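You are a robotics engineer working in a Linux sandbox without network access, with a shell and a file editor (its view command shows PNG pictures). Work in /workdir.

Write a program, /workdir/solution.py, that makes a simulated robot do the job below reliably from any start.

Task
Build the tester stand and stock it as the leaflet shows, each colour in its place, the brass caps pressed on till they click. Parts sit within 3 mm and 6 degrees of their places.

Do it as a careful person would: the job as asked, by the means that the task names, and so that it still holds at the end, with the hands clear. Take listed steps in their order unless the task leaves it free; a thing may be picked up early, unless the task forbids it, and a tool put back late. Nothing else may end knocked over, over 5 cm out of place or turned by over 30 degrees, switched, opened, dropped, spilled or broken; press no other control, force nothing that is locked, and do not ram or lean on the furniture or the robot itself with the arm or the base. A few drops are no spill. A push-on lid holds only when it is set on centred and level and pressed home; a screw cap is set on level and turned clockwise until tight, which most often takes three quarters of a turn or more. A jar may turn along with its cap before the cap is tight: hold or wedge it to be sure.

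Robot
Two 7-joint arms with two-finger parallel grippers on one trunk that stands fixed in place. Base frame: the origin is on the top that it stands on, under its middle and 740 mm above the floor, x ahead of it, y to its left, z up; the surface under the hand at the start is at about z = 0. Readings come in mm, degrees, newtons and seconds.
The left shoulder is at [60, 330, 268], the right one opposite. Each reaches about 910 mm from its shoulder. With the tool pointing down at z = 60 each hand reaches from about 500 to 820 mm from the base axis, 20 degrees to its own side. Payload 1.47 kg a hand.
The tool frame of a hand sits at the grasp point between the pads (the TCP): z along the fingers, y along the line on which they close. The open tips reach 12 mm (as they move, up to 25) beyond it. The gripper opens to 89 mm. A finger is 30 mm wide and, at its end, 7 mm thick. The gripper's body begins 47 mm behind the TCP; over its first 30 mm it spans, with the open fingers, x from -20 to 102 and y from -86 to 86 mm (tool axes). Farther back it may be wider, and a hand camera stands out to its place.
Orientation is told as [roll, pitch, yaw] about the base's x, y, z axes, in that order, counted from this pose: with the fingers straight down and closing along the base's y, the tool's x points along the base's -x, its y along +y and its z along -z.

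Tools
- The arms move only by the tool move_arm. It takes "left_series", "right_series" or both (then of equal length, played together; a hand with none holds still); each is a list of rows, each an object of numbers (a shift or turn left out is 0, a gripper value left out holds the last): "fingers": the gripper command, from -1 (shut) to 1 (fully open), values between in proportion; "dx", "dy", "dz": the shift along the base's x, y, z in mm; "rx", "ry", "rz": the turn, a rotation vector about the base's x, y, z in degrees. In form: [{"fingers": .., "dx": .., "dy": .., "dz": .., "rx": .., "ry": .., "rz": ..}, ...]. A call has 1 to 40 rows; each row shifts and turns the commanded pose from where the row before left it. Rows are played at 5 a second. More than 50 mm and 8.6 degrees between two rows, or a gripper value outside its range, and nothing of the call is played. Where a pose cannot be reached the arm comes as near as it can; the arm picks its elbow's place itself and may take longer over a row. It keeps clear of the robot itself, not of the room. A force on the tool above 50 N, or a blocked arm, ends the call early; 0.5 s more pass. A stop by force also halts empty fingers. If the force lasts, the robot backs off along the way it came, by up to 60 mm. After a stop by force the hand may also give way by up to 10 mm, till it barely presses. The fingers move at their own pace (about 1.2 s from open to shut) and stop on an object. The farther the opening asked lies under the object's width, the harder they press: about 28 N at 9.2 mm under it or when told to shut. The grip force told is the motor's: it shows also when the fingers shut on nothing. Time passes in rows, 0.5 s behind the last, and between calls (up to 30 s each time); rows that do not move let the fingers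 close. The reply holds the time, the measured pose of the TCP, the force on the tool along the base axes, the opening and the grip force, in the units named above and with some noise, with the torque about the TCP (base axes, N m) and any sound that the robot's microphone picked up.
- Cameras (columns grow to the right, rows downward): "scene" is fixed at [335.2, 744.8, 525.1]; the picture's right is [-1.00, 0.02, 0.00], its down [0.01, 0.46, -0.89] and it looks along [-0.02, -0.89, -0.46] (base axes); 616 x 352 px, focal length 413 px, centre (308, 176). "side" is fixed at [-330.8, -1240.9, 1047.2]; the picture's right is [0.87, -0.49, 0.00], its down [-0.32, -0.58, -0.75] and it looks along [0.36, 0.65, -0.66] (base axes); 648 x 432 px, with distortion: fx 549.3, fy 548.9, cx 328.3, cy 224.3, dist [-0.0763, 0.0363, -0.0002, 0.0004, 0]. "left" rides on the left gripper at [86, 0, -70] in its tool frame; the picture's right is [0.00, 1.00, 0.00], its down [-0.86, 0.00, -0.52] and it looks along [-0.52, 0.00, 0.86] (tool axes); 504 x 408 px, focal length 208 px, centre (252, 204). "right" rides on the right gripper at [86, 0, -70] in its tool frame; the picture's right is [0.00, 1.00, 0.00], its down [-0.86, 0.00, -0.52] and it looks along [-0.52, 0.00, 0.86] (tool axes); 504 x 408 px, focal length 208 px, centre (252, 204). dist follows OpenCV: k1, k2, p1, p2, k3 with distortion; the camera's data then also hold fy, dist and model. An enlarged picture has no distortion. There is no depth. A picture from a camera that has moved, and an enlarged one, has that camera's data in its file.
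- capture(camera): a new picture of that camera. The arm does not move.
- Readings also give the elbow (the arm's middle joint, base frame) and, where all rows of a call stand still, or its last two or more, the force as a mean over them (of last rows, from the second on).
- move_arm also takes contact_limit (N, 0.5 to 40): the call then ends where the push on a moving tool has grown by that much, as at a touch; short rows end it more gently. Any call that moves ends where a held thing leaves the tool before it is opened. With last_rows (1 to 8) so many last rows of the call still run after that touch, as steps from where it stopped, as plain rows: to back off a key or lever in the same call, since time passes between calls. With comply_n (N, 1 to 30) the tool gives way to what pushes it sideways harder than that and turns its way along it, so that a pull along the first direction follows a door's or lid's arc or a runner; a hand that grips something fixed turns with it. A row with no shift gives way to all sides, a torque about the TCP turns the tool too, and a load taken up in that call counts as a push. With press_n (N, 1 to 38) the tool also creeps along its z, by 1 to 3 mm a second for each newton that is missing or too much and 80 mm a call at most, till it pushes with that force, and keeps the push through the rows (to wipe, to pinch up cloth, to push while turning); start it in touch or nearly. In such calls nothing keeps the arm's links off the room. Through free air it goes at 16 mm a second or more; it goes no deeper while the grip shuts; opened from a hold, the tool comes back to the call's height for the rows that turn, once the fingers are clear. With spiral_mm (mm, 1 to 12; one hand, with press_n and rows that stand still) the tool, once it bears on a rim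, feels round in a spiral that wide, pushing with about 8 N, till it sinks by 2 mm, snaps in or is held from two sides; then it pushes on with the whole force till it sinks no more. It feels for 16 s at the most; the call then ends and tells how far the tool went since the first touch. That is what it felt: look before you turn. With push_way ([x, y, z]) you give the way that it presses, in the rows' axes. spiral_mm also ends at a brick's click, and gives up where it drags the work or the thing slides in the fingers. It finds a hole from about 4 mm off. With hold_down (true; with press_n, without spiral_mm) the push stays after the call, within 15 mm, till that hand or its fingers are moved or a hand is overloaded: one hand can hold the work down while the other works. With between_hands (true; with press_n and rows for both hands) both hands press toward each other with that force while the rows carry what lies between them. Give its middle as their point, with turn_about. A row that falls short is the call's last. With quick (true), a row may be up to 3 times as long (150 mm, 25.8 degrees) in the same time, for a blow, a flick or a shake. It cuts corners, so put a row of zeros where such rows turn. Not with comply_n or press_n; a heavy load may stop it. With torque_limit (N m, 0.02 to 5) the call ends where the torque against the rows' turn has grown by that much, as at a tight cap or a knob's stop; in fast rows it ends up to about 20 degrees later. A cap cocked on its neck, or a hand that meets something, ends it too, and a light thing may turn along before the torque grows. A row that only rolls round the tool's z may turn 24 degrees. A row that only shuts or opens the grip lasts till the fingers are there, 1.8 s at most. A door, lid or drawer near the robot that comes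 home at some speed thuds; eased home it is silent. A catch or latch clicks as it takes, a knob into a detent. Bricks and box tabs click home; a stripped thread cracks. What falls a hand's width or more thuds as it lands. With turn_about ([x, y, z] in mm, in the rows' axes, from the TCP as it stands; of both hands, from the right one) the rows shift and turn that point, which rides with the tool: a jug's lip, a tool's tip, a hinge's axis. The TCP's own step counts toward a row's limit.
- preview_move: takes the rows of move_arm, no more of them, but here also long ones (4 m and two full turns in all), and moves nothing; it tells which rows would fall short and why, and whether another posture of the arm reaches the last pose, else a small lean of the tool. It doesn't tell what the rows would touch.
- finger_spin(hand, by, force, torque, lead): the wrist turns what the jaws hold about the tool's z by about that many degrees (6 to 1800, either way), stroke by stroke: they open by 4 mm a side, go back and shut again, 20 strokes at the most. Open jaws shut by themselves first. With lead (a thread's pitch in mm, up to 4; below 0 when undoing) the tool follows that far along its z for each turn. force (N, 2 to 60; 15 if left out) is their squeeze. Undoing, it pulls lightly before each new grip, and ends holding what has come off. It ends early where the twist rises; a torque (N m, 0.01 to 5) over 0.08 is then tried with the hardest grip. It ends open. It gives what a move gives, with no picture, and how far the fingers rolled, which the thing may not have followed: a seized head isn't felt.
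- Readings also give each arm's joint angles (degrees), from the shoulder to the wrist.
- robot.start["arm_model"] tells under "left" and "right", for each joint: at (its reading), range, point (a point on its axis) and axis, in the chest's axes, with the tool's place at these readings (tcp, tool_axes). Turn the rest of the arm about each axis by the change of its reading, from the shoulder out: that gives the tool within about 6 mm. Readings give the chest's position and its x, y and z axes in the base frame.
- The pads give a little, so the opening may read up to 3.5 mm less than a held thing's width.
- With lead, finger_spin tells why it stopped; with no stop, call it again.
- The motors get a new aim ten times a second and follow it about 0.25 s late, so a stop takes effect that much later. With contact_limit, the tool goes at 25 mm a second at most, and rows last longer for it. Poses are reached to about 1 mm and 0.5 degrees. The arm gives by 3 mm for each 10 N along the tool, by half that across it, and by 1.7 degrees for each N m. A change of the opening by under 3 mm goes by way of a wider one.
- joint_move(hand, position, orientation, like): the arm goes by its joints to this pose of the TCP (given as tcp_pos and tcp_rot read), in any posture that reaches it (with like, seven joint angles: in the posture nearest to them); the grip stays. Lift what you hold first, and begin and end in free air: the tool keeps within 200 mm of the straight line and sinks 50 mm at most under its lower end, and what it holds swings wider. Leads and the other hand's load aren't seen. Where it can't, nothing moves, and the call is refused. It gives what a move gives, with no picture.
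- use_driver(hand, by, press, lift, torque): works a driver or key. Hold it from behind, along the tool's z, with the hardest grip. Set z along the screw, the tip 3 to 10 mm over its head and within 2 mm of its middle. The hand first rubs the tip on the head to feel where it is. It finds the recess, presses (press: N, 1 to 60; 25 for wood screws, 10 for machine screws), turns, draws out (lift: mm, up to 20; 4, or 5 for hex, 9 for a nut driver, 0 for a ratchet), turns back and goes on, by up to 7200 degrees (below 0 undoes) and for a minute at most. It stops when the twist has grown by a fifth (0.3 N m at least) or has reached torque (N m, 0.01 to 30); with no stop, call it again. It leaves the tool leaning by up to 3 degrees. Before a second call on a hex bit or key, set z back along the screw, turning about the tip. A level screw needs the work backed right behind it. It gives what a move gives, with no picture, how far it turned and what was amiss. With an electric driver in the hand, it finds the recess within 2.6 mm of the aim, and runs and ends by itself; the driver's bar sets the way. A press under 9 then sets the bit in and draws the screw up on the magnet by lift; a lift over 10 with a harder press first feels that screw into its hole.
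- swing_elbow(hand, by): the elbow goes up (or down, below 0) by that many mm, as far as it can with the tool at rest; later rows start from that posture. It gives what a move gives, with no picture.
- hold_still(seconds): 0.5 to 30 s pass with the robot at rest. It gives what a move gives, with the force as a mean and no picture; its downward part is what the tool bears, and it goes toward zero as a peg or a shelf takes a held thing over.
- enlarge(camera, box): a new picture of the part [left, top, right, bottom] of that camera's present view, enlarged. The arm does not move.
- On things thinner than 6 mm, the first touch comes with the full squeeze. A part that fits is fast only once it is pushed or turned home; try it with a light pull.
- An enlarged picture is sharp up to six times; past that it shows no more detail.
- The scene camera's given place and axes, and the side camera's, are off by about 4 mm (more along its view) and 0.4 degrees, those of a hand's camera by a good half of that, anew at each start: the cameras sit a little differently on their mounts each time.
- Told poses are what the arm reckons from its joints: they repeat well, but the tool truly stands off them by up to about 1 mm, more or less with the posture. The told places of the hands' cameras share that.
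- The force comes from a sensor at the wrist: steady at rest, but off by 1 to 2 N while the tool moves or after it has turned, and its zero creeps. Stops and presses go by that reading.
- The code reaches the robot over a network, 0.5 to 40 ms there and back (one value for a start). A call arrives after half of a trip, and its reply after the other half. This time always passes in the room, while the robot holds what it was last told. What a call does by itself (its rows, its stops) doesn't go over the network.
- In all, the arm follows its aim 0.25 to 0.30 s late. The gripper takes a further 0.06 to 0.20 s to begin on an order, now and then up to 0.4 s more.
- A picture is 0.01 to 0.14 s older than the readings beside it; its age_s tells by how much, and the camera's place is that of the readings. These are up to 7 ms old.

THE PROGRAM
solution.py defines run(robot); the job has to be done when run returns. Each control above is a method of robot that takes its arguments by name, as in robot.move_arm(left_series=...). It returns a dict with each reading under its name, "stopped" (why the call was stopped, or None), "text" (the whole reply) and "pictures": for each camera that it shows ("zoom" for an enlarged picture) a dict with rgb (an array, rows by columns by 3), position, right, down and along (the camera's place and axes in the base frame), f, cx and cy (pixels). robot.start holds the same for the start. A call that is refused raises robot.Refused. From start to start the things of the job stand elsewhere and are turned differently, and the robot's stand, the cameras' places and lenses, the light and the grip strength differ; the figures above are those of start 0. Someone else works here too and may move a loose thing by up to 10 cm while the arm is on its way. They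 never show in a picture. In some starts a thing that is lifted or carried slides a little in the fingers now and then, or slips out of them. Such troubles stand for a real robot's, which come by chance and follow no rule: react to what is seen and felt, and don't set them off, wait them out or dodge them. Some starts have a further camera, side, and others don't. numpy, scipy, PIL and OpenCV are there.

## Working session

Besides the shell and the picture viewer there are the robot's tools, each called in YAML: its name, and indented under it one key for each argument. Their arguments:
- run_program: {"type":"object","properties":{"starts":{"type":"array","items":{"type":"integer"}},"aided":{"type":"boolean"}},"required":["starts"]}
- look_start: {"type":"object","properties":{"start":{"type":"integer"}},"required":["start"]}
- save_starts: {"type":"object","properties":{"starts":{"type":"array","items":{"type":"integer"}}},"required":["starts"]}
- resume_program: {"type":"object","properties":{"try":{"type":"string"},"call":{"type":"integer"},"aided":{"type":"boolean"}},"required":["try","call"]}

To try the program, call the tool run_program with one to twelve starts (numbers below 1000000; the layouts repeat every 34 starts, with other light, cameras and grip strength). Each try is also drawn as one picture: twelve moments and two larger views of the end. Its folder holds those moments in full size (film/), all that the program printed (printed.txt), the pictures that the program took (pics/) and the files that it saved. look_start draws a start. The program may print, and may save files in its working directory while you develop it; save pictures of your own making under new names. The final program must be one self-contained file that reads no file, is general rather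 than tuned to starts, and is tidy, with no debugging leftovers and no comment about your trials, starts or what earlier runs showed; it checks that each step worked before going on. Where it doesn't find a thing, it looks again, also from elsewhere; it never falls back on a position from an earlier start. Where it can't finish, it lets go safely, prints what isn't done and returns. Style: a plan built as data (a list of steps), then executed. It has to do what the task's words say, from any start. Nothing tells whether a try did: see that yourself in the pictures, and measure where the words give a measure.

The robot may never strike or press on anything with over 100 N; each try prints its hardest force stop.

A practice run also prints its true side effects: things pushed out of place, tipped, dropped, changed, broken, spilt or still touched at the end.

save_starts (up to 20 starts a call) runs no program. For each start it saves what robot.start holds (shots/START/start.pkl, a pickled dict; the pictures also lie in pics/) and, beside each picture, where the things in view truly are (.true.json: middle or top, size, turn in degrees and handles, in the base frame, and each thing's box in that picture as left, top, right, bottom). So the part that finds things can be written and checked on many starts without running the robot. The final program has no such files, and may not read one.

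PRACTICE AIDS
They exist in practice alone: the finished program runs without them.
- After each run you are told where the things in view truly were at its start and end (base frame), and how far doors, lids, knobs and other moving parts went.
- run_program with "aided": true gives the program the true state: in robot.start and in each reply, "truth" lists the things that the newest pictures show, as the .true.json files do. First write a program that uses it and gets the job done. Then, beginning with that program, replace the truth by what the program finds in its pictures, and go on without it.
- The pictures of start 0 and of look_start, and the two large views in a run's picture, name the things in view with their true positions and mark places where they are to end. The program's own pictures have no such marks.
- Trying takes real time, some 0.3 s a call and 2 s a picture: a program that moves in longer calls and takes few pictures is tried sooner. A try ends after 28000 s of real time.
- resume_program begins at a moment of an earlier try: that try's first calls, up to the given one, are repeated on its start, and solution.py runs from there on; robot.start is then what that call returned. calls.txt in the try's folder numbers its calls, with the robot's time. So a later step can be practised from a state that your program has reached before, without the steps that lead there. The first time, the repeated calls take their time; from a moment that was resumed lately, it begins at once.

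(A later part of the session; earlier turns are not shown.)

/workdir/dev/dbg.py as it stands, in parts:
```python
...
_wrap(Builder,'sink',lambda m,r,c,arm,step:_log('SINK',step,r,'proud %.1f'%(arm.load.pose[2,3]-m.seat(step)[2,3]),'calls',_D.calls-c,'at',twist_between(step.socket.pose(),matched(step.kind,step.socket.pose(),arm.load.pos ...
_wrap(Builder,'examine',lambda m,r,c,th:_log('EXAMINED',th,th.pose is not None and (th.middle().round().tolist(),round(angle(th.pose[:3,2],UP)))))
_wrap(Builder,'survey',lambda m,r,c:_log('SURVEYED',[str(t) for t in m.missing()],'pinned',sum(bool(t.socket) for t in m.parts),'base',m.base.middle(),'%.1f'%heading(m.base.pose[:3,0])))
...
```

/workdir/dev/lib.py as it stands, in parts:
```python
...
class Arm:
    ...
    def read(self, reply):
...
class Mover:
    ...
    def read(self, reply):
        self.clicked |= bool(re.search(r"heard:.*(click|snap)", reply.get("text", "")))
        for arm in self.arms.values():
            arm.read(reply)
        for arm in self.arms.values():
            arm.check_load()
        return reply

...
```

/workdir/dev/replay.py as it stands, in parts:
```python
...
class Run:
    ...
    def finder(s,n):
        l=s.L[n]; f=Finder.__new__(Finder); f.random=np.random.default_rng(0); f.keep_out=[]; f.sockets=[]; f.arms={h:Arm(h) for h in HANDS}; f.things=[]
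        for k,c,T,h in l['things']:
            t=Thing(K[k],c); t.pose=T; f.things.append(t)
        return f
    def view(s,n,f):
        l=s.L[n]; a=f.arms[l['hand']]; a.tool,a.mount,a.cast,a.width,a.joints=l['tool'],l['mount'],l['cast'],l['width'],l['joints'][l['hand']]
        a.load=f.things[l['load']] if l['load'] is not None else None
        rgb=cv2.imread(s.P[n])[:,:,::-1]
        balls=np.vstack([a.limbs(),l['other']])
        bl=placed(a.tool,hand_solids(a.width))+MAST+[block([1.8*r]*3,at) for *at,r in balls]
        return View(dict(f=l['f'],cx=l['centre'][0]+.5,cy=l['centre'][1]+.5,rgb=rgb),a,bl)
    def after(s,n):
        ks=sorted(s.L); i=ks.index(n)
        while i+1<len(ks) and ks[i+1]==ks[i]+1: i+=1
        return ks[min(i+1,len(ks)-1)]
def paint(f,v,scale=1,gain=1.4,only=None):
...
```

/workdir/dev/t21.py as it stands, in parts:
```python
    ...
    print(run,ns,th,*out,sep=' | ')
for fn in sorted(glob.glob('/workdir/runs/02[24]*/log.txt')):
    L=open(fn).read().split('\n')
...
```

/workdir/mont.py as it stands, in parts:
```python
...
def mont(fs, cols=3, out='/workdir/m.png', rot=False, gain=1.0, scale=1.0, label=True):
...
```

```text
truly, at the start (base frame, mm): tester stand base middle [433.0, -158.0, 13.0], turned -177.0 degrees; shelf cheek middle [256.0, -404.0, 49.0], turned -87.0 degrees; forked post middle [476.0, -393.0, 120.0], turned -87.0 degrees; shelf cheek middle [341.0, -399.0, 49.0], turned -87.0 degrees; forked post middle [473.0, -338.0, 120.0], turned -87.0 degrees; bottle shelf middle [416.0, -553.0, 18.0], turned -161.0 degrees; header sign middle [363.0, -453.0, 35.0], turned 3.0 degrees; purple serum tester middle [302.0, 10.0, 48.0], turned 180.0 degrees; purple cream tester middle [433.0, 261.0, 29.0], turned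 -128.0 degrees; purple name plate middle [348.0, -341.0, 26.0], turned -87.0 degrees; pink serum tester middle [141.0, 140.0, 48.0], turned 74.0 degrees; pink cream tester middle [9.0, -101.0, 20.0], turned -13.0 degrees; pink name plate middle [238.0, -346.0, 26.0], turned -87.0 degrees; green serum tester middle [127.0, -2.0, 48.0], turned -5.0 degrees; green cream tester middle [439.0, 52.0, 25.0], turned 157.0 degrees; green name plate middle [403.0, -338.0, 26.0], turned -87.0 degrees
truly, at the end (base frame, mm): tester stand base middle [433.0, -158.0, 13.0], turned -177.0 degrees; shelf cheek middle [566.0, -176.0, 50.0], turned -177.0 degrees; forked post middle [476.0, -393.0, 120.0], turned -87.0 degrees; shelf cheek middle [472.0, -524.0, 38.0], turned 93.0 degrees; forked post middle [473.0, -338.0, 120.0], turned -87.0 degrees; bottle shelf middle [416.0, -553.0, 18.0], turned -161.0 degrees; header sign middle [363.0, -453.0, 35.0], turned 3.0 degrees; purple serum tester middle [302.0, 10.0, 48.0], turned 180.0 degrees; purple cream tester middle [433.0, 261.0, 29.0], turned -128.0 degrees; purple name plate middle [348.0, -341.0, 26.0], turned -87.0 degrees; pink serum tester middle [141.0, 140.0, 48.0], turned 74.0 degrees; pink cream tester middle [9.0, -101.0, 20.0], turned -13.0 degrees; pink name plate middle [238.0, -346.0, 26.0], turned -87.0 degrees; green serum tester middle [127.0, -2.0, 48.0], turned -5.0 degrees; green cream tester middle [439.0, 52.0, 25.0], turned 157.0 degrees; green name plate middle [403.0, -338.0, 26.0], turned -87.0 degrees
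54 cheek at -132 mm: the cheek slipped out of the fingers
107 cheek at +132 mm: there is no way to take the part
117 cheek at +132 mm: there is no way to take the part
127 cheek at +132 mm: there is no way to take the part
154 cheek at +132 mm: there is no way to take the part
164 cheek at +132 mm: there is no way to take the part
174 cheek at +132 mm: there is no way to take the part
202 cheek at +132 mm: there is no way to take the part
212 cheek at +132 mm: there is no way to take the part
222 cheek at +132 mm: there is no way to take the part
254 cheek at +132 mm: there is no way to take the part
257 Not done: cheek at +132 mm; shelf at +0 mm; purple serum bottle at -93 mm; pink serum bottle at -31 mm; green serum bottle at +31 mm; yellow serum bottle at +93 mm; purple cream jar at -93 mm; pink cream jar at -31 mm; green cream jar at +31 mm; yellow cream jar at +93 mm; purple name plate at -93 mm; pink name plate at -31 mm; green name plate at +31 mm; yellow name plate at +93 mm; forked post at -110 mm; forked post at +110 mm; header sign at +0 mm; brass cap at -110 mm; brass cap at +110 mm

start 18: the program ran to its end; ended at 1387 s after 814 calls; force stops 0; side effects: none; picture: runs/025_start18/film.png
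truly, at the start (base frame, mm): tester stand base middle [282.0, -124.0, 13.0], turned -84.0 degrees; shelf cheek middle [240.0, -395.0, 49.0], turned -90.0 degrees; forked post middle [460.0, -395.0, 120.0], turned -90.0 degrees; shelf cheek middle [325.0, -395.0, 49.0], turned -90.0 degrees; forked post middle [460.0, -340.0, 120.0], turned -90.0 degrees; bottle shelf middle [349.0, -598.0, 16.0], turned 25.0 degrees; header sign middle [345.0, -450.0, 35.0], turned 0.0 degrees; purple serum tester middle [488.0, -152.0, 48.0], turned 77.0 degrees; purple cream tester middle [401.0, 147.0, 29.0], turned 92.0 degrees; purple name plate middle [335.0, -337.0, 26.0], turned -90.0 degrees; pink serum tester middle [374.0, 243.0, 57.0], turned -56.0 degrees; pink cream tester middle [137.0, -72.0, 20.0], turned -6.0 degrees; pink name plate middle [225.0, -337.0, 26.0], turned -90.0 degrees; green serum tester middle [370.0, 83.0, 57.0], turned 167.0 degrees; green cream tester middle [439.0, -38.0, 20.0], turned 51.0 degrees; green name plate middle [390.0, -337.0, 26.0], turned -90.0 degrees
truly, at the end (base frame, mm): tester stand base middle [282.0, -124.0, 13.0], turned -84.0 degrees; shelf cheek middle [322.0, -253.0, 50.0], turned -84.0 degrees; forked post middle [340.0, -8.0, 121.0], turned -84.0 degrees; shelf cheek middle [295.0, 10.0, 50.0], turned 96.0 degrees; forked post middle [363.0, -226.0, 121.0], turned 96.0 degrees; bottle shelf middle [309.0, -121.0, 80.0], turned 96.0 degrees; header sign middle [352.0, -117.0, 192.0], turned -84.0 degrees; purple serum tester middle [300.0, -29.0, 123.0], turned -139.0 degrees; purple cream tester middle [241.0, -35.0, 30.0], turned -131.0 degrees; purple name plate middle [201.0, -38.0, 27.0], turned 96.0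 degrees; pink serum tester middle [306.0, -90.0, 123.0], turned 94.0 degrees; pink cream tester middle [247.0, -97.0, 30.0], turned 141.0 degrees; pink name plate middle [208.0, -101.0, 27.0], turned 96.0 degrees; green serum tester middle [312.0, -152.0, 123.0], turned 14.0 degrees; green cream tester middle [254.0, -158.0, 30.0], turned -113.0 degrees; green name plate middle [214.0, -161.0, 27.0], turned -84.0 degrees
169 green serum bottle at +31 mm: the green serum bottle slipped out of the fingers
222 green serum bottle at +31 mm: the green serum bottle is not seen in its seat
234 green serum bottle at +31 mm: the part or the base is not found
476 yellow name plate at +93 mm: the yellow name plate slipped out of the fingers
581 header sign at +0 mm: the header sign slipped out of the fingers
652 brass cap at -110 mm: the brass cap is not where it was
692 brass cap at -110 mm: the brass cap is not where it was
728 brass cap at -110 mm: the brass cap slipped out of the fingers
814 The stand is built and stocked.

start 19: the program ran to its end; ended at 1519 s after 869 calls; force stops 0; side effects: none; picture: runs/025_start19/film.png
truly, at the start (base frame, mm): tester stand base middle [280.0, -20.0, 13.0], turned -90.0 degrees; shelf cheek middle [240.0, -295.0, 49.0], turned -90.0 degrees; forked post middle [460.0, -295.0, 120.0], turned -90.0 degrees; shelf cheek middle [325.0, -295.0, 49.0], turned -90.0 degrees; forked post middle [460.0, -240.0, 120.0], turned -90.0 degrees; bottle shelf middle [427.0, -464.0, 17.0], turned -10.0 degrees; header sign middle [345.0, -350.0, 35.0], turned 0.0 degrees; purple serum tester middle [102.0, 164.0, 48.0], turned 121.0 degrees; purple cream tester middle [297.0, 229.0, 29.0], turned -40.0 degrees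; purple name plate middle [335.0, -237.0, 26.0], turned -90.0 degrees; pink serum tester middle [409.0, 255.0, 57.0], turned -174.0 degrees; pink cream tester middle [121.0, -61.0, 20.0], turned 67.0 degrees; pink name plate middle [225.0, -237.0, 26.0], turned -90.0 degrees; green serum tester middle [184.0, 446.0, 48.0], turned 81.0 degrees; green cream tester middle [218.0, 189.0, 29.0], turned -59.0 degrees; green name plate middle [390.0, -237.0, 26.0], turned -90.0 degrees
truly, at the end (base frame, mm): tester stand base middle [280.0, -20.0, 13.0], turned -90.0 degrees; shelf cheek middle [306.0, -152.0, 50.0], turned -90.0 degrees; forked post middle [350.0, 90.0, 121.0], turned 90.0 degrees; shelf cheek middle [306.0, 112.0, 50.0], turned -90.0 degrees; forked post middle [350.0, -130.0, 121.0], turned -90.0 degrees; bottle shelf middle [307.0, -20.0, 80.0], turned -90.0 degrees; header sign middle [350.0, -20.0, 192.0], turned 90.0 degrees; purple serum tester middle [307.0, 72.0, 123.0], turned 124.0 degrees; purple cream tester middle [249.0, 73.0, 30.0], turned 165.0 degrees; purple name plate middle [208.0, 73.0, 27.0], turned -90.0 degrees; pink serum tester middle [307.0, 11.0, 123.0], turned -148.0 degrees; pink cream tester middle [248.0, 11.0, 30.0], turned -150.0 degrees; pink name plate middle [208.0, 11.0, 27.0], turned 90.0 degrees; green serum tester middle [307.0, -51.0, 123.0], turned -122.0 degrees; green cream tester middle [248.0, -51.0, 30.0], turned 82.0 degrees; green name plate middle [208.0, -51.0, 27.0], turned -90.0 degrees
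104 shelf at +0 mm: the shelf slipped out of the fingers
134 shelf at +0 mm: there is no way to take the part
149 shelf at +0 mm: the shelf is not where it was
179 shelf at +0 mm: there is no way to take the part
194 shelf at +0 mm: the shelf is not where it was
320 green serum bottle at +31 mm: the green serum bottle slipped out of the fingers
620 forked post at +110 mm: the forked post slipped out of the fingers
730 brass cap at +110 mm: the brass cap has moved
737 brass cap at +110 mm: the brass cap has moved
744 brass cap at +110 mm: the brass cap has moved
776 brass cap at +110 mm: the brass cap slipped out of the fingers
869 The stand is built and stocked.

start 0: the program ran to its end; ended at 1575 s after 927 calls; force stops 0; side effects: none; picture: runs/025_start0/film.png
truly, at the start (base frame, mm): tester stand base middle [292.0, -267.0, 13.0], turned -7.0 degrees; shelf cheek middle [235.0, -494.0, 49.0], turned -91.0 degrees; forked post middle [455.0, -499.0, 120.0], turned -91.0 degrees; shelf cheek middle [320.0, -496.0, 49.0], turned -91.0 degrees; forked post middle [456.0, -444.0, 120.0], turned -91.0 degrees; bottle shelf middle [274.0, -683.0, 16.0], turned 28.0 degrees; header sign middle [339.0, -551.0, 35.0], turned -1.0 degrees; purple serum tester middle [267.0, 249.0, 48.0], turned 44.0 degrees; purple cream tester middle [311.0, -96.0, 20.0], turned 43.0 degrees; purple name plate middle [331.0, -438.0, 26.0], turned -91.0 degrees; pink serum tester middle [337.0, 105.0, 57.0], turned -32.0 degrees; pink cream tester middle [261.0, -15.0, 29.0], turned -43.0 degrees; pink name plate middle [221.0, -435.0, 26.0], turned -91.0 degrees; green serum tester middle [442.0, -114.0, 48.0], turned 42.0 degrees; green cream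 tester middle [405.0, 253.0, 20.0], turned 35.0 degrees; green name plate middle [386.0, -439.0, 26.0], turned -91.0 degrees
truly, at the end (base frame, mm): tester stand base middle [292.0, -265.0, 13.0], turned -6.0 degrees; shelf cheek middle [163.0, -225.0, 50.0], turned -6.0 degrees; forked post middle [494.0, -465.0, 120.0], turned -73.0 degrees; shelf cheek middle [426.0, -253.0, 50.0], turned 174.0 degrees; forked post middle [479.0, -412.0, 120.0], turned -73.0 degrees; bottle shelf middle [295.0, -239.0, 80.0], turned -6.0 degrees; header sign middle [400.0, -550.0, 35.0], turned 17.0 degrees; purple serum tester middle [203.0, -229.0, 123.0], turned -148.0 degrees; purple cream tester middle [196.0, -287.0, 30.0], turned -7.0 degrees; purple name plate middle [192.0, -328.0, 27.0], turned -6.0 degrees; pink serum tester middle [265.0, -235.0, 123.0], turned 178.0 degrees; pink cream tester middle [258.0, -294.0, 30.0], turned -131.0 degrees; pink name plate middle [254.0, -333.0, 27.0], turned 174.0 degrees; green serum tester middle [327.0, -242.0, 123.0], turned -127.0 degrees; green cream tester middle [319.0, -300.0, 30.0], turned 60.0 degrees; green name plate middle [441.0, -421.0, 15.0], turned -4.0 degrees
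79 cheek at +132 mm: the cheek slipped out of the fingers
143 shelf at +0 mm: the shelf is not where it was
336 green cream jar at +31 mm: the green cream jar slipped out of the fingers
481 purple name plate at -93 mm: the purple name plate does not go in
508 purple name plate at -93 mm: the jaws missed the purple name plate
527 purple name plate at -93 mm: the jaws missed the purple name plate
581 green name plate at +31 mm: the green name plate slipped out of the fingers
614 green name plate at +31 mm: the green name plate has moved
623 green name plate at +31 mm: the jaws missed the green name plate
687 purple name plate at -93 mm: the jaws missed the purple name plate
738 green name plate at +31 mm: the jaws missed the green name plate
759 green name plate at +31 mm: the jaws missed the green name plate
775 green name plate at +31 mm: the green name plate has moved
804 green name plate at +31 mm: the jaws missed the green name plate
818 green name plate at +31 mm: the green name plate is not where it was
865 green name plate at +31 mm: the jaws missed the green name plate
904 green name plate at +31 mm: the green name plate is not where it was
927 Not done: green name plate at +31 mm; forked post at -110 mm; forked post at +110 mm; header sign at +0 mm; brass cap at -110 mm; brass cap at +110 mm

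start 2: the program ran to its end; ended at 1524 s after 895 calls; force stops 0; side effects: tester rose cream was dropped, not set down; tester citrus cream was dropped, not set down; tester sign was dropped, not set down; tester shelf was dropped, not set down; picture: runs/025_start2/film.png
truly, at the start (base frame, mm): tester stand base middle [415.0, -183.0, 13.0], turned 179.0 degrees; shelf cheek middle [240.0, -395.0, 49.0], turned -90.0 degrees; forked post middle [460.0, -395.0, 120.0], turned -90.0 degrees; shelf cheek middle [325.0, -395.0, 49.0], turned -90.0 degrees; forked post middle [460.0, -340.0, 120.0], turned -90.0 degrees; bottle shelf middle [378.0, -636.0, 10.0], turned -26.0 degrees; header sign middle [345.0, -450.0, 35.0], turned 0.0 degrees; purple serum tester middle [211.0, 158.0, 57.0], turned 77.0 degrees; purple cream tester middle [118.0, 193.0, 20.0], turned -121.0 degrees; purple name plate middle [335.0, -337.0, 26.0], turned -90.0 degrees; pink serum tester middle [234.0, 262.0, 57.0], turned 72.0 degrees; pink cream tester middle [132.0, -61.0, 20.0], turned 107.0 degrees; pink name plate middle [225.0, -337.0, 26.0], turned -90.0 degrees; green serum tester middle [191.0, 90.0, 57.0], turned -29.0 degrees; green cream tester middle [429.0, 144.0, 29.0], turned 85.0 degrees; green name plate middle [390.0, -337.0, 26.0], turned -90.0 degrees
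truly, at the end (base frame, mm): tester stand base middle [415.0, -183.0, 13.0], turned 179.0 degrees; shelf cheek middle [283.0, -206.0, 50.0], turned -1.0 degrees; forked post middle [524.0, -255.0, 121.0], turned -1.0 degrees; shelf cheek middle [547.0, -211.0, 50.0], turned -1.0 degrees; forked post middle [304.0, -251.0, 121.0], turned -1.0 degrees; bottle shelf middle [416.0, -208.0, 80.0], turned 179.0 degrees; header sign middle [378.0, -419.0, 22.0], turned -28.0 degrees; purple serum tester middle [509.0, -211.0, 123.0], turned 154.0 degrees; purple cream tester middle [509.0, -153.0, 30.0], turned 1.0 degrees; purple name plate middle [510.0, -112.0, 27.0], turned -1.0 degrees; pink serum tester middle [446.0, -209.0, 123.0], turned -90.0 degrees; pink cream tester middle [447.0, -151.0, 30.0], turned -130.0 degrees; pink name plate middle [448.0, -111.0, 27.0], turned -1.0 degrees; green serum tester middle [385.0, -208.0, 123.0], turned -69.0 degrees; green cream tester middle [385.0, -151.0, 30.0], turned -172.0 degrees; green name plate middle [386.0, -110.0, 27.0], turned 179.0 degrees
99 shelf at +0 mm: the shelf slipped out of the fingers
132 shelf at +0 mm: the shelf slipped out of the fingers
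312 pink cream jar at -31 mm: the pink cream jar slipped out of the fingers
398 yellow cream jar at +93 mm: the yellow cream jar is not seen in the fingers
413 yellow cream jar at +93 mm: something is in the way of the yellow cream jar
427 yellow cream jar at +93 mm: something is in the way of the yellow cream jar
654 header sign at +0 mm: the header sign slipped out of the fingers
689 header sign at +0 mm: the jaws missed the header sign
707 header sign at +0 mm: the jaws missed the header sign
741 header sign at +0 mm: the jaws missed the header sign
759 header sign at +0 mm: the jaws missed the header sign
778 header sign at +0 mm: the jaws missed the header sign
818 header sign at +0 mm: the jaws missed the header sign
837 header sign at +0 mm: the jaws missed the header sign
855 header sign at +0 mm: the jaws missed the header sign
890 header sign at +0 mm: the jaws missed the header sign
895 Not done: header sign at +0 mm; brass cap at -110 mm; brass cap at +110 mm

start 8: the program ran to its end; ended at 1307 s after 795 calls; force stops 0; side effects: none; picture: runs/025_start8/film.png
truly, at the start (base frame, mm): tester stand base middle [270.0, 184.0, 13.0], turned -93.0 degrees; shelf cheek middle [240.0, -95.0, 49.0], turned -90.0 degrees; forked post middle [460.0, -95.0, 120.0], turned -90.0 degrees; shelf cheek middle [325.0, -95.0, 49.0], turned -90.0 degrees; forked post middle [460.0, -40.0, 120.0], turned -90.0 degrees; bottle shelf middle [434.0, -328.0, 10.0], turned -16.0 degrees; header sign middle [345.0, -150.0, 35.0], turned 0.0 degrees; purple serum tester middle [223.0, 407.0, 57.0], turned 136.0 degrees; purple cream tester middle [141.0, 555.0, 20.0], turned 37.0 degrees; purple name plate middle [335.0, -37.0, 26.0],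 turned -90.0 degrees; pink serum tester middle [405.0, 202.0, 48.0], turned -149.0 degrees; pink cream tester middle [378.0, 519.0, 29.0], turned -105.0 degrees; pink name plate middle [225.0, -37.0, 26.0], turned -90.0 degrees; green serum tester middle [472.0, 678.0, 48.0], turned 175.0 degrees; green cream tester middle [237.0, 509.0, 29.0], turned 116.0 degrees; green name plate middle [390.0, -37.0, 26.0], turned -90.0 degrees
truly, at the end (base frame, mm): tester stand base middle [270.0, 184.0, 13.0], turned -93.0 degrees; shelf cheek middle [289.0, 51.0, 50.0], turned 87.0 degrees; forked post middle [334.0, 70.0, 121.0], turned 86.0 degrees; shelf cheek middle [304.0, 314.0, 50.0], turned 87.0 degrees; forked post middle [347.0, 290.0, 121.0], turned 87.0 degrees; bottle shelf middle [297.0, 182.0, 80.0], turned -93.0 degrees; header sign middle [341.0, 180.0, 192.0], turned -93.0 degrees; purple serum tester middle [303.0, 276.0, 123.0], turned 94.0 degrees; purple cream tester middle [245.0, 278.0, 30.0], turned -82.0 degrees; purple name plate middle [204.0, 281.0, 27.0], turned -93.0 degrees; pink serum tester middle [299.0, 213.0, 123.0], turned -171.0 degrees; pink cream tester middle [241.0, 217.0, 30.0], turned 119.0 degrees; pink name plate middle [201.0, 219.0, 27.0], turned -93.0 degrees; green serum tester middle [296.0, 152.0, 123.0], turned -58.0 degrees; green cream tester middle [236.0, 155.0, 30.0], turned -37.0 degrees; green name plate middle [197.0, 157.0, 27.0], turned -93.0 degrees
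78 cheek at +132 mm: the cheek slipped out of the fingers
111 cheek at +132 mm: there is no way to take the part
121 cheek at +132 mm: there is no way to take the part
151 cheek at +132 mm: there is no way to take the part
512 yellow name plate at +93 mm: the yellow name plate slipped out of the fingers
599 forked post at +110 mm: the forked post slipped out of the fingers
730 brass cap at +110 mm: the brass cap slipped out of the fingers
795 The stand is built and stocked.

start 11: the program ran to its end; ended at 620 s after 299 calls; force stops 0; side effects: none; picture: runs/025_start11/film.png
truly, at the start (base frame, mm): tester stand base middle [506.0, -273.0, 13.0], turned -9.0 degrees; shelf cheek middle [237.0, -498.0, 49.0], turned -89.0 degrees; forked post middle [457.0, -494.0, 120.0], turned -89.0 degrees; shelf cheek middle [322.0, -497.0, 49.0], turned -89.0 degrees; forked post middle [456.0, -439.0, 120.0], turned -89.0 degrees; bottle shelf middle [240.0, -691.0, 15.0], turned -28.0 degrees; header sign middle [343.0, -551.0, 35.0], turned 1.0 degrees; purple serum tester middle [396.0, 86.0, 57.0], turned 14.0 degrees; purple cream tester middle [147.0, 81.0, 20.0], turned -19.0 degrees; purple name plate middle [331.0, -438.0, 26.0], turned -89.0 degrees; pink serum tester middle [485.0, 172.0, 43.0], turned -24.0 degrees; pink cream tester middle [154.0, -131.0, 20.0], turned -139.0 degrees; pink name plate middle [221.0, -441.0, 26.0], turned -89.0 degrees; green serum tester middle [249.0, 138.0, 57.0], turned -123.0 degrees; green cream tester middle [364.0, 140.0, 29.0], turned 12.0 degrees; green name plate middle [386.0, -437.0, 26.0], turned -89.0 degrees
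truly, at the end (base frame, mm): tester stand base middle [506.0, -273.0, 13.0], turned -9.0 degrees; shelf cheek middle [641.0, -269.0, 50.0], turned -9.0 degrees; forked post middle [464.0, -483.0, 120.0], turned -88.0 degrees; shelf cheek middle [380.0, -227.0, 50.0], turned -9.0 degrees; forked post middle [455.0, -435.0, 120.0], turned -88.0 degrees; bottle shelf middle [427.0, -514.0, 50.0], turned -18.0 degrees; header sign middle [344.0, -550.0, 35.0], turned 2.0 degrees; purple serum tester middle [396.0, 86.0, 57.0], turned 14.0 degrees; purple cream tester middle [147.0, 81.0, 20.0], turned -19.0 degrees; purple name plate middle [330.0, -436.0, 26.0], turned -88.0 degrees; pink serum tester middle [485.0, 172.0, 43.0], turned -24.0 degrees; pink cream tester middle [154.0, -131.0, 20.0], turned -139.0 degrees; pink name plate middle [220.0, -440.0, 26.0], turned -88.0 degrees; green serum tester middle [249.0, 138.0, 57.0], turned -123.0 degrees; green cream tester middle [364.0, 140.0, 29.0], turned 12.0 degrees; green name plate middle [385.0, -435.0, 26.0], turned -88.0 degrees
115 shelf at +0 mm: the shelf slipped out of the fingers
147 shelf at +0 mm: there is no way to take the part
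158 shelf at +0 mm: there is no way to take the part
190 shelf at +0 mm: there is no way to take the part
201 shelf at +0 mm: there is no way to take the part
212 shelf at +0 mm: there is no way to take the part
241 shelf at +0 mm: there is no way to take the part
254 shelf at +0 mm: there is no way to take the part
267 shelf at +0 mm: there is no way to take the part
296 shelf at +0 mm: there is no way to take the part
299 Not done: shelf at +0 mm; purple serum bottle at -93 mm; pink serum bottle at -31 mm; green serum bottle at +31 mm; yellow serum bottle at +93 mm; purple cream jar at -93 mm; pink cream jar at -31 mm; green cream jar at +31 mm; yellow cream jar at +93 mm; purple name plate at -93 mm; pink name plate at -31 mm; green name plate at +31 mm; yellow name plate at +93 mm; forked post at -110 mm; forked post at +110 mm; header sign at +0 mm; brass cap at -110 mm; brass cap at +110 mm

start 13: the program ran to its end; ended at 1385 s after 842 calls; force stops 0; side effects: none; picture: runs/025_start13/film.png
truly, at the start (base frame, mm): tester stand base middle [280.0, -120.0, 13.0], turned -90.0 degrees; shelf cheek middle [240.0, -395.0, 49.0], turned -90.0 degrees; forked post middle [460.0, -395.0, 120.0], turned -90.0 degrees; shelf cheek middle [325.0, -395.0, 49.0], turned -90.0 degrees; forked post middle [460.0, -340.0, 120.0], turned -90.0 degrees; bottle shelf middle [222.0, -618.0, 10.0], turned 167.0 degrees; header sign middle [345.0, -450.0, 35.0], turned 0.0 degrees; purple serum tester middle [448.0, -35.0, 48.0], turned -140.0 degrees; purple cream tester middle [271.0, 315.0, 25.0], turned -169.0 degrees; purple name plate middle [335.0, -337.0, 26.0], turned -90.0 degrees; pink serum tester middle [360.0, 281.0, 57.0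], turned -26.0 degrees; pink cream tester middle [381.0, 355.0, 20.0], turned -22.0 degrees; pink name plate middle [225.0, -337.0, 26.0], turned -90.0 degrees; green serum tester middle [237.0, 199.0, 57.0], turned -26.0 degrees; green cream tester middle [131.0, 125.0, 20.0], turned 148.0 degrees; green name plate middle [390.0, -337.0, 26.0], turned -90.0 degrees
truly, at the end (base frame, mm): tester stand base middle [280.0, -120.0, 13.0], turned -90.0 degrees; shelf cheek middle [306.0, -252.0, 50.0], turned 90.0 degrees; forked post middle [350.0, -10.0, 121.0], turned 90.0 degrees; shelf cheek middle [306.0, 12.0, 50.0], turned 90.0 degrees; forked post middle [350.0, -230.0, 121.0], turned -91.0 degrees; bottle shelf middle [307.0, -119.0, 80.0], turned 90.0 degrees; header sign middle [350.0, -119.0, 192.0], turned 90.0 degrees; purple serum tester middle [307.0, -26.0, 123.0], turned -34.0 degrees; purple cream tester middle [247.0, -27.0, 30.0], turned 35.0 degrees; purple name plate middle [208.0, -27.0, 27.0], turned 90.0 degrees; pink serum tester middle [307.0, -88.0, 123.0], turned -116.0 degrees; pink cream tester middle [248.0, -89.0, 30.0], turned -137.0 degrees; pink name plate middle [208.0, -89.0, 27.0], turned 90.0 degrees; green serum tester middle [307.0, -150.0, 123.0], turned -4.0 degrees; green cream tester middle [248.0, -151.0, 30.0], turned 40.0 degrees; green name plate middle [208.0, -151.0, 27.0], turned -90.0 degrees
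184 green serum bottle at +31 mm: the green serum bottle slipped out of the fingers
448 yellow name plate at +93 mm: the yellow name plate slipped out of the fingers
557 header sign at +0 mm: the header sign slipped out of the fingers
627 brass cap at -110 mm: the brass cap slipped out of the fingers
709 brass cap at +110 mm: out of the right arm's reach
711 brass cap at +110 mm: out of the right arm's reach
713 brass cap at +110 mm: out of the right arm's reach
738 brass cap at +110 mm: out of the right arm's reach
740 green serum bottle at +31 mm: there is no way to take the part
750 brass cap at +110 mm: out of the right arm's reach
752 brass cap at +110 mm: out of the right arm's reach
771 brass cap at +110 mm: out of the right arm's reach
798 brass cap at +110 mm: out of the right arm's reach
800 brass cap at +110 mm: out of the right arm's reach
842 Not done: brass cap at +110 mm

start 14: the program ran to its end; ended at 538 s after 271 calls; force stops 0; side effects: none; picture: runs/025_start14/film.png
truly, at the start (base frame, mm): tester stand base middle [265.0, -124.0, 13.0], turned -92.0 degrees; shelf cheek middle [240.0, -395.0, 49.0], turned -90.0 degrees; forked post middle [460.0, -395.0, 120.0], turned -90.0 degrees; shelf cheek middle [325.0, -395.0, 49.0], turned -90.0 degrees; forked post middle [460.0, -340.0, 120.0], turned -90.0 degrees; bottle shelf middle [406.0, -556.0, 17.0], turned 172.0 degrees; header sign middle [345.0, -450.0, 35.0], turned 0.0 degrees; purple serum tester middle [362.0, 354.0, 48.0], turned -124.0 degrees; purple cream tester middle [412.0, 175.0, 29.0], turned -117.0 degrees; purple name plate middle [335.0, -337.0, 26.0], turned -90.0 degrees; pink serum tester middle [353.0, 252.0, 57.0], turned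 -122.0 degrees; pink cream tester middle [333.0, 127.0, 29.0], turned -97.0 degrees; pink name plate middle [225.0, -337.0, 26.0], turned -90.0 degrees; green serum tester middle [119.0, 209.0, 48.0], turned -31.0 degrees; green cream tester middle [249.0, 367.0, 20.0], turned -136.0 degrees; green name plate middle [390.0, -337.0, 26.0], turned -90.0 degrees
truly, at the end (base frame, mm): tester stand base middle [265.0, -124.0, 13.0], turned -92.0 degrees; shelf cheek middle [296.0, 7.0, 50.0], turned 88.0 degrees; forked post middle [460.0, -395.0, 120.0], turned -90.0 degrees; shelf cheek middle [403.0, -340.0, 22.0], turned 0.0 degrees; forked post middle [460.0, -340.0, 120.0], turned -90.0 degrees; bottle shelf middle [406.0, -556.0, 17.0], turned 172.0 degrees; header sign middle [345.0, -450.0, 35.0], turned 0.0 degrees; purple serum tester middle [362.0, 354.0, 48.0], turned -124.0 degrees; purple cream tester middle [412.0, 175.0, 29.0], turned -117.0 degrees; purple name plate middle [333.0, -337.0, 26.0], turned -90.0 degrees; pink serum tester middle [353.0, 252.0, 57.0], turned -122.0 degrees; pink cream tester middle [333.0, 127.0, 29.0], turned -97.0 degrees; pink name plate middle [225.0, -337.0, 26.0], turned -90.0 degrees; green serum tester middle [119.0, 209.0, 48.0], turned -31.0 degrees; green cream tester middle [249.0, 367.0, 20.0], turned -136.0 degrees; green name plate middle [423.0, -338.0, 11.0], turned -73.0 degrees
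56 cheek at -132 mm: the cheek slipped out of the fingers
120 cheek at +132 mm: there is no way to take the part
130 cheek at +132 mm: there is no way to take the part
140 cheek at +132 mm: there is no way to take the part
171 cheek at +132 mm: there is no way to take the part
181 cheek at +132 mm: there is no way to take the part
191 cheek at +132 mm: there is no way to take the part
222 cheek at +132 mm: there is no way to take the part
232 cheek at +132 mm: there is no way to take the part
242 cheek at +132 mm: there is no way to take the part
268 cheek at +132 mm: there is no way to take the part
271 Not done: cheek at +132 mm; shelf at +0 mm; purple serum bottle at -93 mm; pink serum bottle at -31 mm; green serum bottle at +31 mm; yellow serum bottle at +93 mm; purple cream jar at -93 mm; pink cream jar at -31 mm; green cream jar at +31 mm; yellow cream jar at +93 mm; purple name plate at -93 mm; pink name plate at -31 mm; green name plate at +31 mm; yellow name plate at +93 mm; forked post at -110 mm; forked post at +110 mm; header sign at +0 mm; brass cap at -110 mm; brass cap at +110 mm
```

```bash
cd /workdir/dev && for s in 5 16 17 11 14; do echo "-- $s"; grep -E "DROP|EXAMINED" ../runs/025_start$s/log.txt | tail -2 | cut -c1-110; done; python3 - <<'E'
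from replay import *
import re
ims=[]
for s in (5,16,17,11,14):
    R=Run('025_start%d'%s if s not in(1,) else '')
    R=Run(f'/workdir/runs/025_start{s}')
    L=open(R.d+'/log.txt').read().split('\n'); n=int([l for l in L if 'EXAMINED' in l][-1].split()[0]); ks=[k for k in sorted(R.L) if k<=n][-4:]
    for k in ks[1::2]:
        f=R.finder(R.after(n)); im=paint(f,R.view(k,f),gain=1.2); cv2.putText(im,'%d:%d'%(s,k),(3,13),0,.45,(0,255,255),1); ims.append(cv2.resize(im,None,fx=.78,fy=.78,interpolation=cv2.INTER_AREA))
mont(ims,4)
E
```

```text
-- 5
 333  640 EXAMINED yellow serum bottle ([294.0, -234.0, 58.0], 86)
 357  693 EXAMINED yellow serum bottle ([294.0, -234.0, 58.0], 86)
-- 16
 326  595 EXAMINED purple serum bottle ([169.0, 33.0, 15.0], 90)
 355  652 EXAMINED purple serum bottle ([169.0, 33.0, 15.0], 90)
-- 17
 222  439 EXAMINED cheek ([357.0, -226.0, 14.0], 90)
 254  502 EXAMINED cheek ([357.0, -226.0, 14.0], 90)
-- 11
 267  553 EXAMINED shelf ([426.0, -513.0, 51.0], 121)
 296  610 EXAMINED shelf ([426.0, -513.0, 51.0], 121)
-- 14
 242  474 EXAMINED cheek ([258.0, -251.0, 13.0], 90)
 268  529 EXAMINED cheek ([258.0, -251.0, 13.0], 90)
```

View /workdir/m.png

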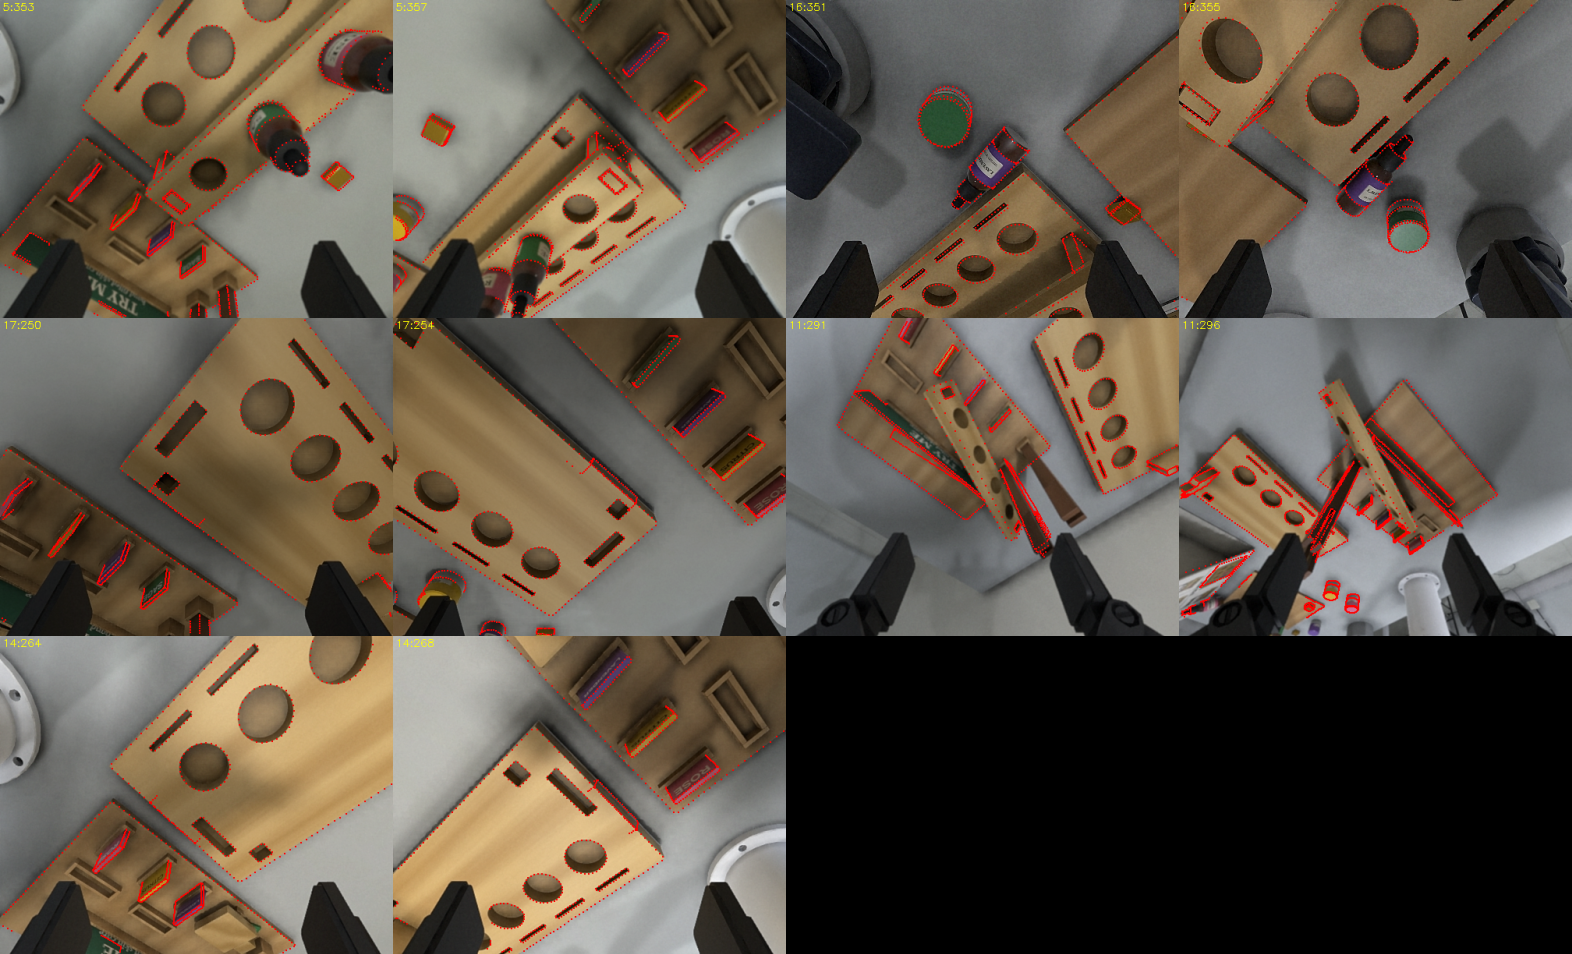

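```bash
cd /workdir && for s in 5 17 14 7 19 8 18; do echo "-- $s"; awk '$1>45' runs/025_start$s/log.txt | grep -E "DROP|search|##" | grep -v "BAD$" | sed -E 's/ at [+-][0-9]+ mm//; s/\.0//g; s/^ *([0-9]+) +[0-9]+ +/\1 /' | cut -c1-80 | awk '!(substr($0,5,45) in seen){seen[substr($0,5,45)]=1; print}' | head -17; done
```

```text
-- 5
109 ## shelf: the yellow serum bottle is not where it was
111 search yellow serum bottle ('64/47 n35', [457, -606, 66], 2) 
215 search yellow serum bottle ('37/55 n103', [345, -434, 28], 82) 
217 ## yellow serum bottle: the yellow serum bottle is not where it was
219 search yellow serum bottle ('38/51 n21', [331, -204, 34], 80) 
230 search yellow serum bottle ('29/54 n57', [286, -208, 47], 9) 
230 ## yellow serum bottle: there is no way to take the part
240 search yellow serum bottle ('51/43 n57', [291, -232, 45], 85) 
266 search yellow serum bottle ('41/71 n77', [290, -235, 45], 84) 
276 search yellow serum bottle ('45/54 n72', [288, -232, 38], 99) 
286 search yellow serum bottle ('31/70 n69', [290, -235, 43], 85) 
313 search yellow serum bottle ('37/71 n81', [289, -235, 43], 85) 
323 search yellow serum bottle ('69/34 n37', [289, -216, 40], 87) 
333 search yellow serum bottle ('44/48 n54', [294, -234, 58], 86) 
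357 search yellow serum bottle ('53/33 n15', [300, -51, 25], 71) 
360 ## Not done: yellow serum bottle; purple cream jar at -93 mm; pink cream jar
-- 17
52 DROP cheek [ 517. -584.  179.]
54 ## cheek: the cheek slipped out of the fingers
57 search cheek ('52/82 n78', [359, -383, 37], 85) 
78 search cheek ('59/89 n245', [356, -224, 17], 90) 
86 search cheek ('62/89 n176', [408, -223, 14], 90) 
107 ## cheek: there is no way to take the part
117 search cheek ('62/87 n140', [500, -217, 15], 90) 
127 search cheek ('46/83 n91', [260, -400, 48], 1) 
154 search cheek ('48/83 n91', [260, -400, 48], 1) 
164 search cheek ('46/83 n76', [257, -400, 47], 1) 
174 search cheek ('63/89 n184', [357, -226, 14], 90) 
202 search cheek ('49/71 n91', [260, -400, 48], 1) 
212 search cheek ('46/81 n89', [260, -400, 48], 1) 
222 search cheek ('47/81 n91', [260, -400, 48], 1) 
254 search cheek ('57/89 n220', [326, -227, 14], 91) 
257 ## Not done: cheek; shelf at +0 mm; purple serum bottle at -93 mm; pink seru
-- 14
54 DROP cheek [ 346. -340.  175.]
56 ## cheek: the cheek slipped out of the fingers
59 search cheek ('69/75 n81', [307, -256, 18], 88) 
72 search green name plate ('80/67 n55', [319, -451, 44], 5) 
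98 search cheek ('65/67 n39', [475, -355, 40], 2) 
120 ## cheek: there is no way to take the part
130 search cheek ('64/67 n35', [475, -355, 39], 1) 
140 search cheek ('67/88 n173', [282, -252, 14], 90) 
171 search cheek ('62/88 n215', [307, -252, 17], 91) 
181 search cheek ('66/89 n173', [259, -251, 14], 90) 
191 search cheek ('58/89 n169', [326, -165, 15], 90) 
222 search cheek ('68/87 n207', [308, -252, 17], 90) 
232 search cheek ('71/86 n17', [207, -42, 47], 2) 
242 search cheek ('69/87 n209', [308, -252, 17], 90) 
268 search cheek ('44/86 n55', [206, -62, 51], 24) 
271 ## Not done: cheek; shelf at +0 mm; purple serum bottle at -93 mm; pink seru
-- 7
74 DROP cheek [ 234. -395.  168.]
76 ## cheek: the cheek slipped out of the fingers
79 search cheek ('51/72 n29', [431, -484, 57], 26) 
87 search cheek ('48/93 n255', [117, -185, 18], 91) 
113 search cheek ('56/87 n168', [247, -306, 47], 5) 
115 ## cheek: the cheek is not where it was
117 search cheek ('70/79 n27', [183, -199, 53], 91) 
125 search cheek ('68/83 n67', [403, 64, 41], 9) 
146 search cheek ('56/94 n348', [338, -156, 16], 91) 
154 search cheek ('54/85 n63', [267, 74, 40], 8) 
154 ## cheek: there is no way to take the part
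182 search cheek ('61/80 n46', [278, 82, 37], 26) 
192 search cheek ('77/80 n36', [276, 64, 50], 7) 
196 search cheek ('75/67 n49', [115, -49, 40], 104) 
216 search cheek ('62/90 n271', [338, -157, 15], 89) 
224 search cheek ('81/75 n35', [275, 68, 48], 5) 
230 search cheek ('67/52 n89', [348, -309, 48], 5) 
-- 19
102 DROP shelf [ 477. -345.  310.]
104 ## shelf: the shelf slipped out of the fingers
107 search shelf ('45/83 n110', [341, -36, 37], 8) 
125 search shelf ('53/73 n378', [348, 65, 154], 86) 
134 search shelf ('35/95 n894', [342, -15, 14], 3) 
134 ## shelf: there is no way to take the part
146 search shelf ('67/51 n86', [443, -292, 218], 91) 
149 ## shelf: the shelf is not where it was
151 search shelf ('79/51 n57', [405, -171, 59], 107) 
169 search shelf ('39/75 n117', [370, 62, 145], 97) 
179 search shelf ('54/93 n413', [355, -25, 22], 102) 
191 search shelf ('72/43 n111', [443, -469, 37], 90) 
196 search shelf ('68/51 n59', [480, -281, 141], 89) 
216 search shelf ('62/97 n275', [506, -370, 32], 94) 
227 search shelf ('48/88 n173', [342, -25, 13], 7) 
318 DROP green serum bottle [362. 320. 218.]
320 ## green serum bottle: the green serum bottle slipped out of the fingers
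-- 8
76 DROP cheek [240. -96. 168.]
78 ## cheek: the cheek slipped out of the fingers
81 search cheek ('82/67 n53', [304, 55, 34], 100) 
111 search cheek ('52/89 n251', [313, 54, 15], 90) 
111 ## cheek: there is no way to take the part
121 search cheek ('58/89 n118', [287, 79, 14], 90) 
151 search cheek ('62/89 n171', [267, 56, 13], 90) 
161 search cheek ('66/92 n342', [282, -94, 43], 90) 
376 search yellow cream jar ('60/81 n509', [374, 672, 20], 0) 
510 DROP yellow name plate [280. -37. 146.]
512 ## yellow name plate: the yellow name plate slipped out of the fingers
515 search yellow name plate ('71/94 n56', [280, -37, 26], 0) 
543 search yellow name plate ('67/90 n250', [280, -37, 26], 0) 
597 DROP forked post [435. -58. 262.]
599 ## forked post: the forked post slipped out of the fingers
602 search forked post ('64/70 n106', [370, -158, 33], 86) 
627 search forked post ('75/93 n483', [434, -58, 121], 0) 
-- 18
167 DROP green serum bottle [360. -32. 222.]
169 ## green serum bottle: the green serum bottle slipped out of the fingers
172 search green serum bottle ('61/83 n90', [414, 20, 17], 90) 
201 search green serum bottle ('60/94 n366', [413, 21, 15], 90) 
224 search base ('31/89 n169', [369, -369, 15], 1) 
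224 search pink cream jar ('41/48 n103', [245, -84, 30], 38) 
234 search base ('63/87 n1740', [282, -124, 14], 0) 
234 search pink cream jar ('68/97 n380', [137, -72, 21], 0) 
234 search green cream jar ('58/96 n509', [452, -122, 21], 0) 
234 ## green serum bottle: the part or the base is not found
236 search green serum bottle ('67/43 n78', [312, -152, 123], 0) 
310 search pink cream jar ('62/95 n509', [137, -72, 21], 0) 
342 search green cream jar ('66/96 n509', [452, -122, 20], 0) 
474 DROP yellow name plate [ 280. -337.  146.]
476 ## yellow name plate: the yellow name plate slipped out of the fingers
479 search yellow name plate ('74/92 n53', [280, -337, 26], 0) 
503 search yellow name plate ('72/88 n248', [280, -337, 26], 0) 
```

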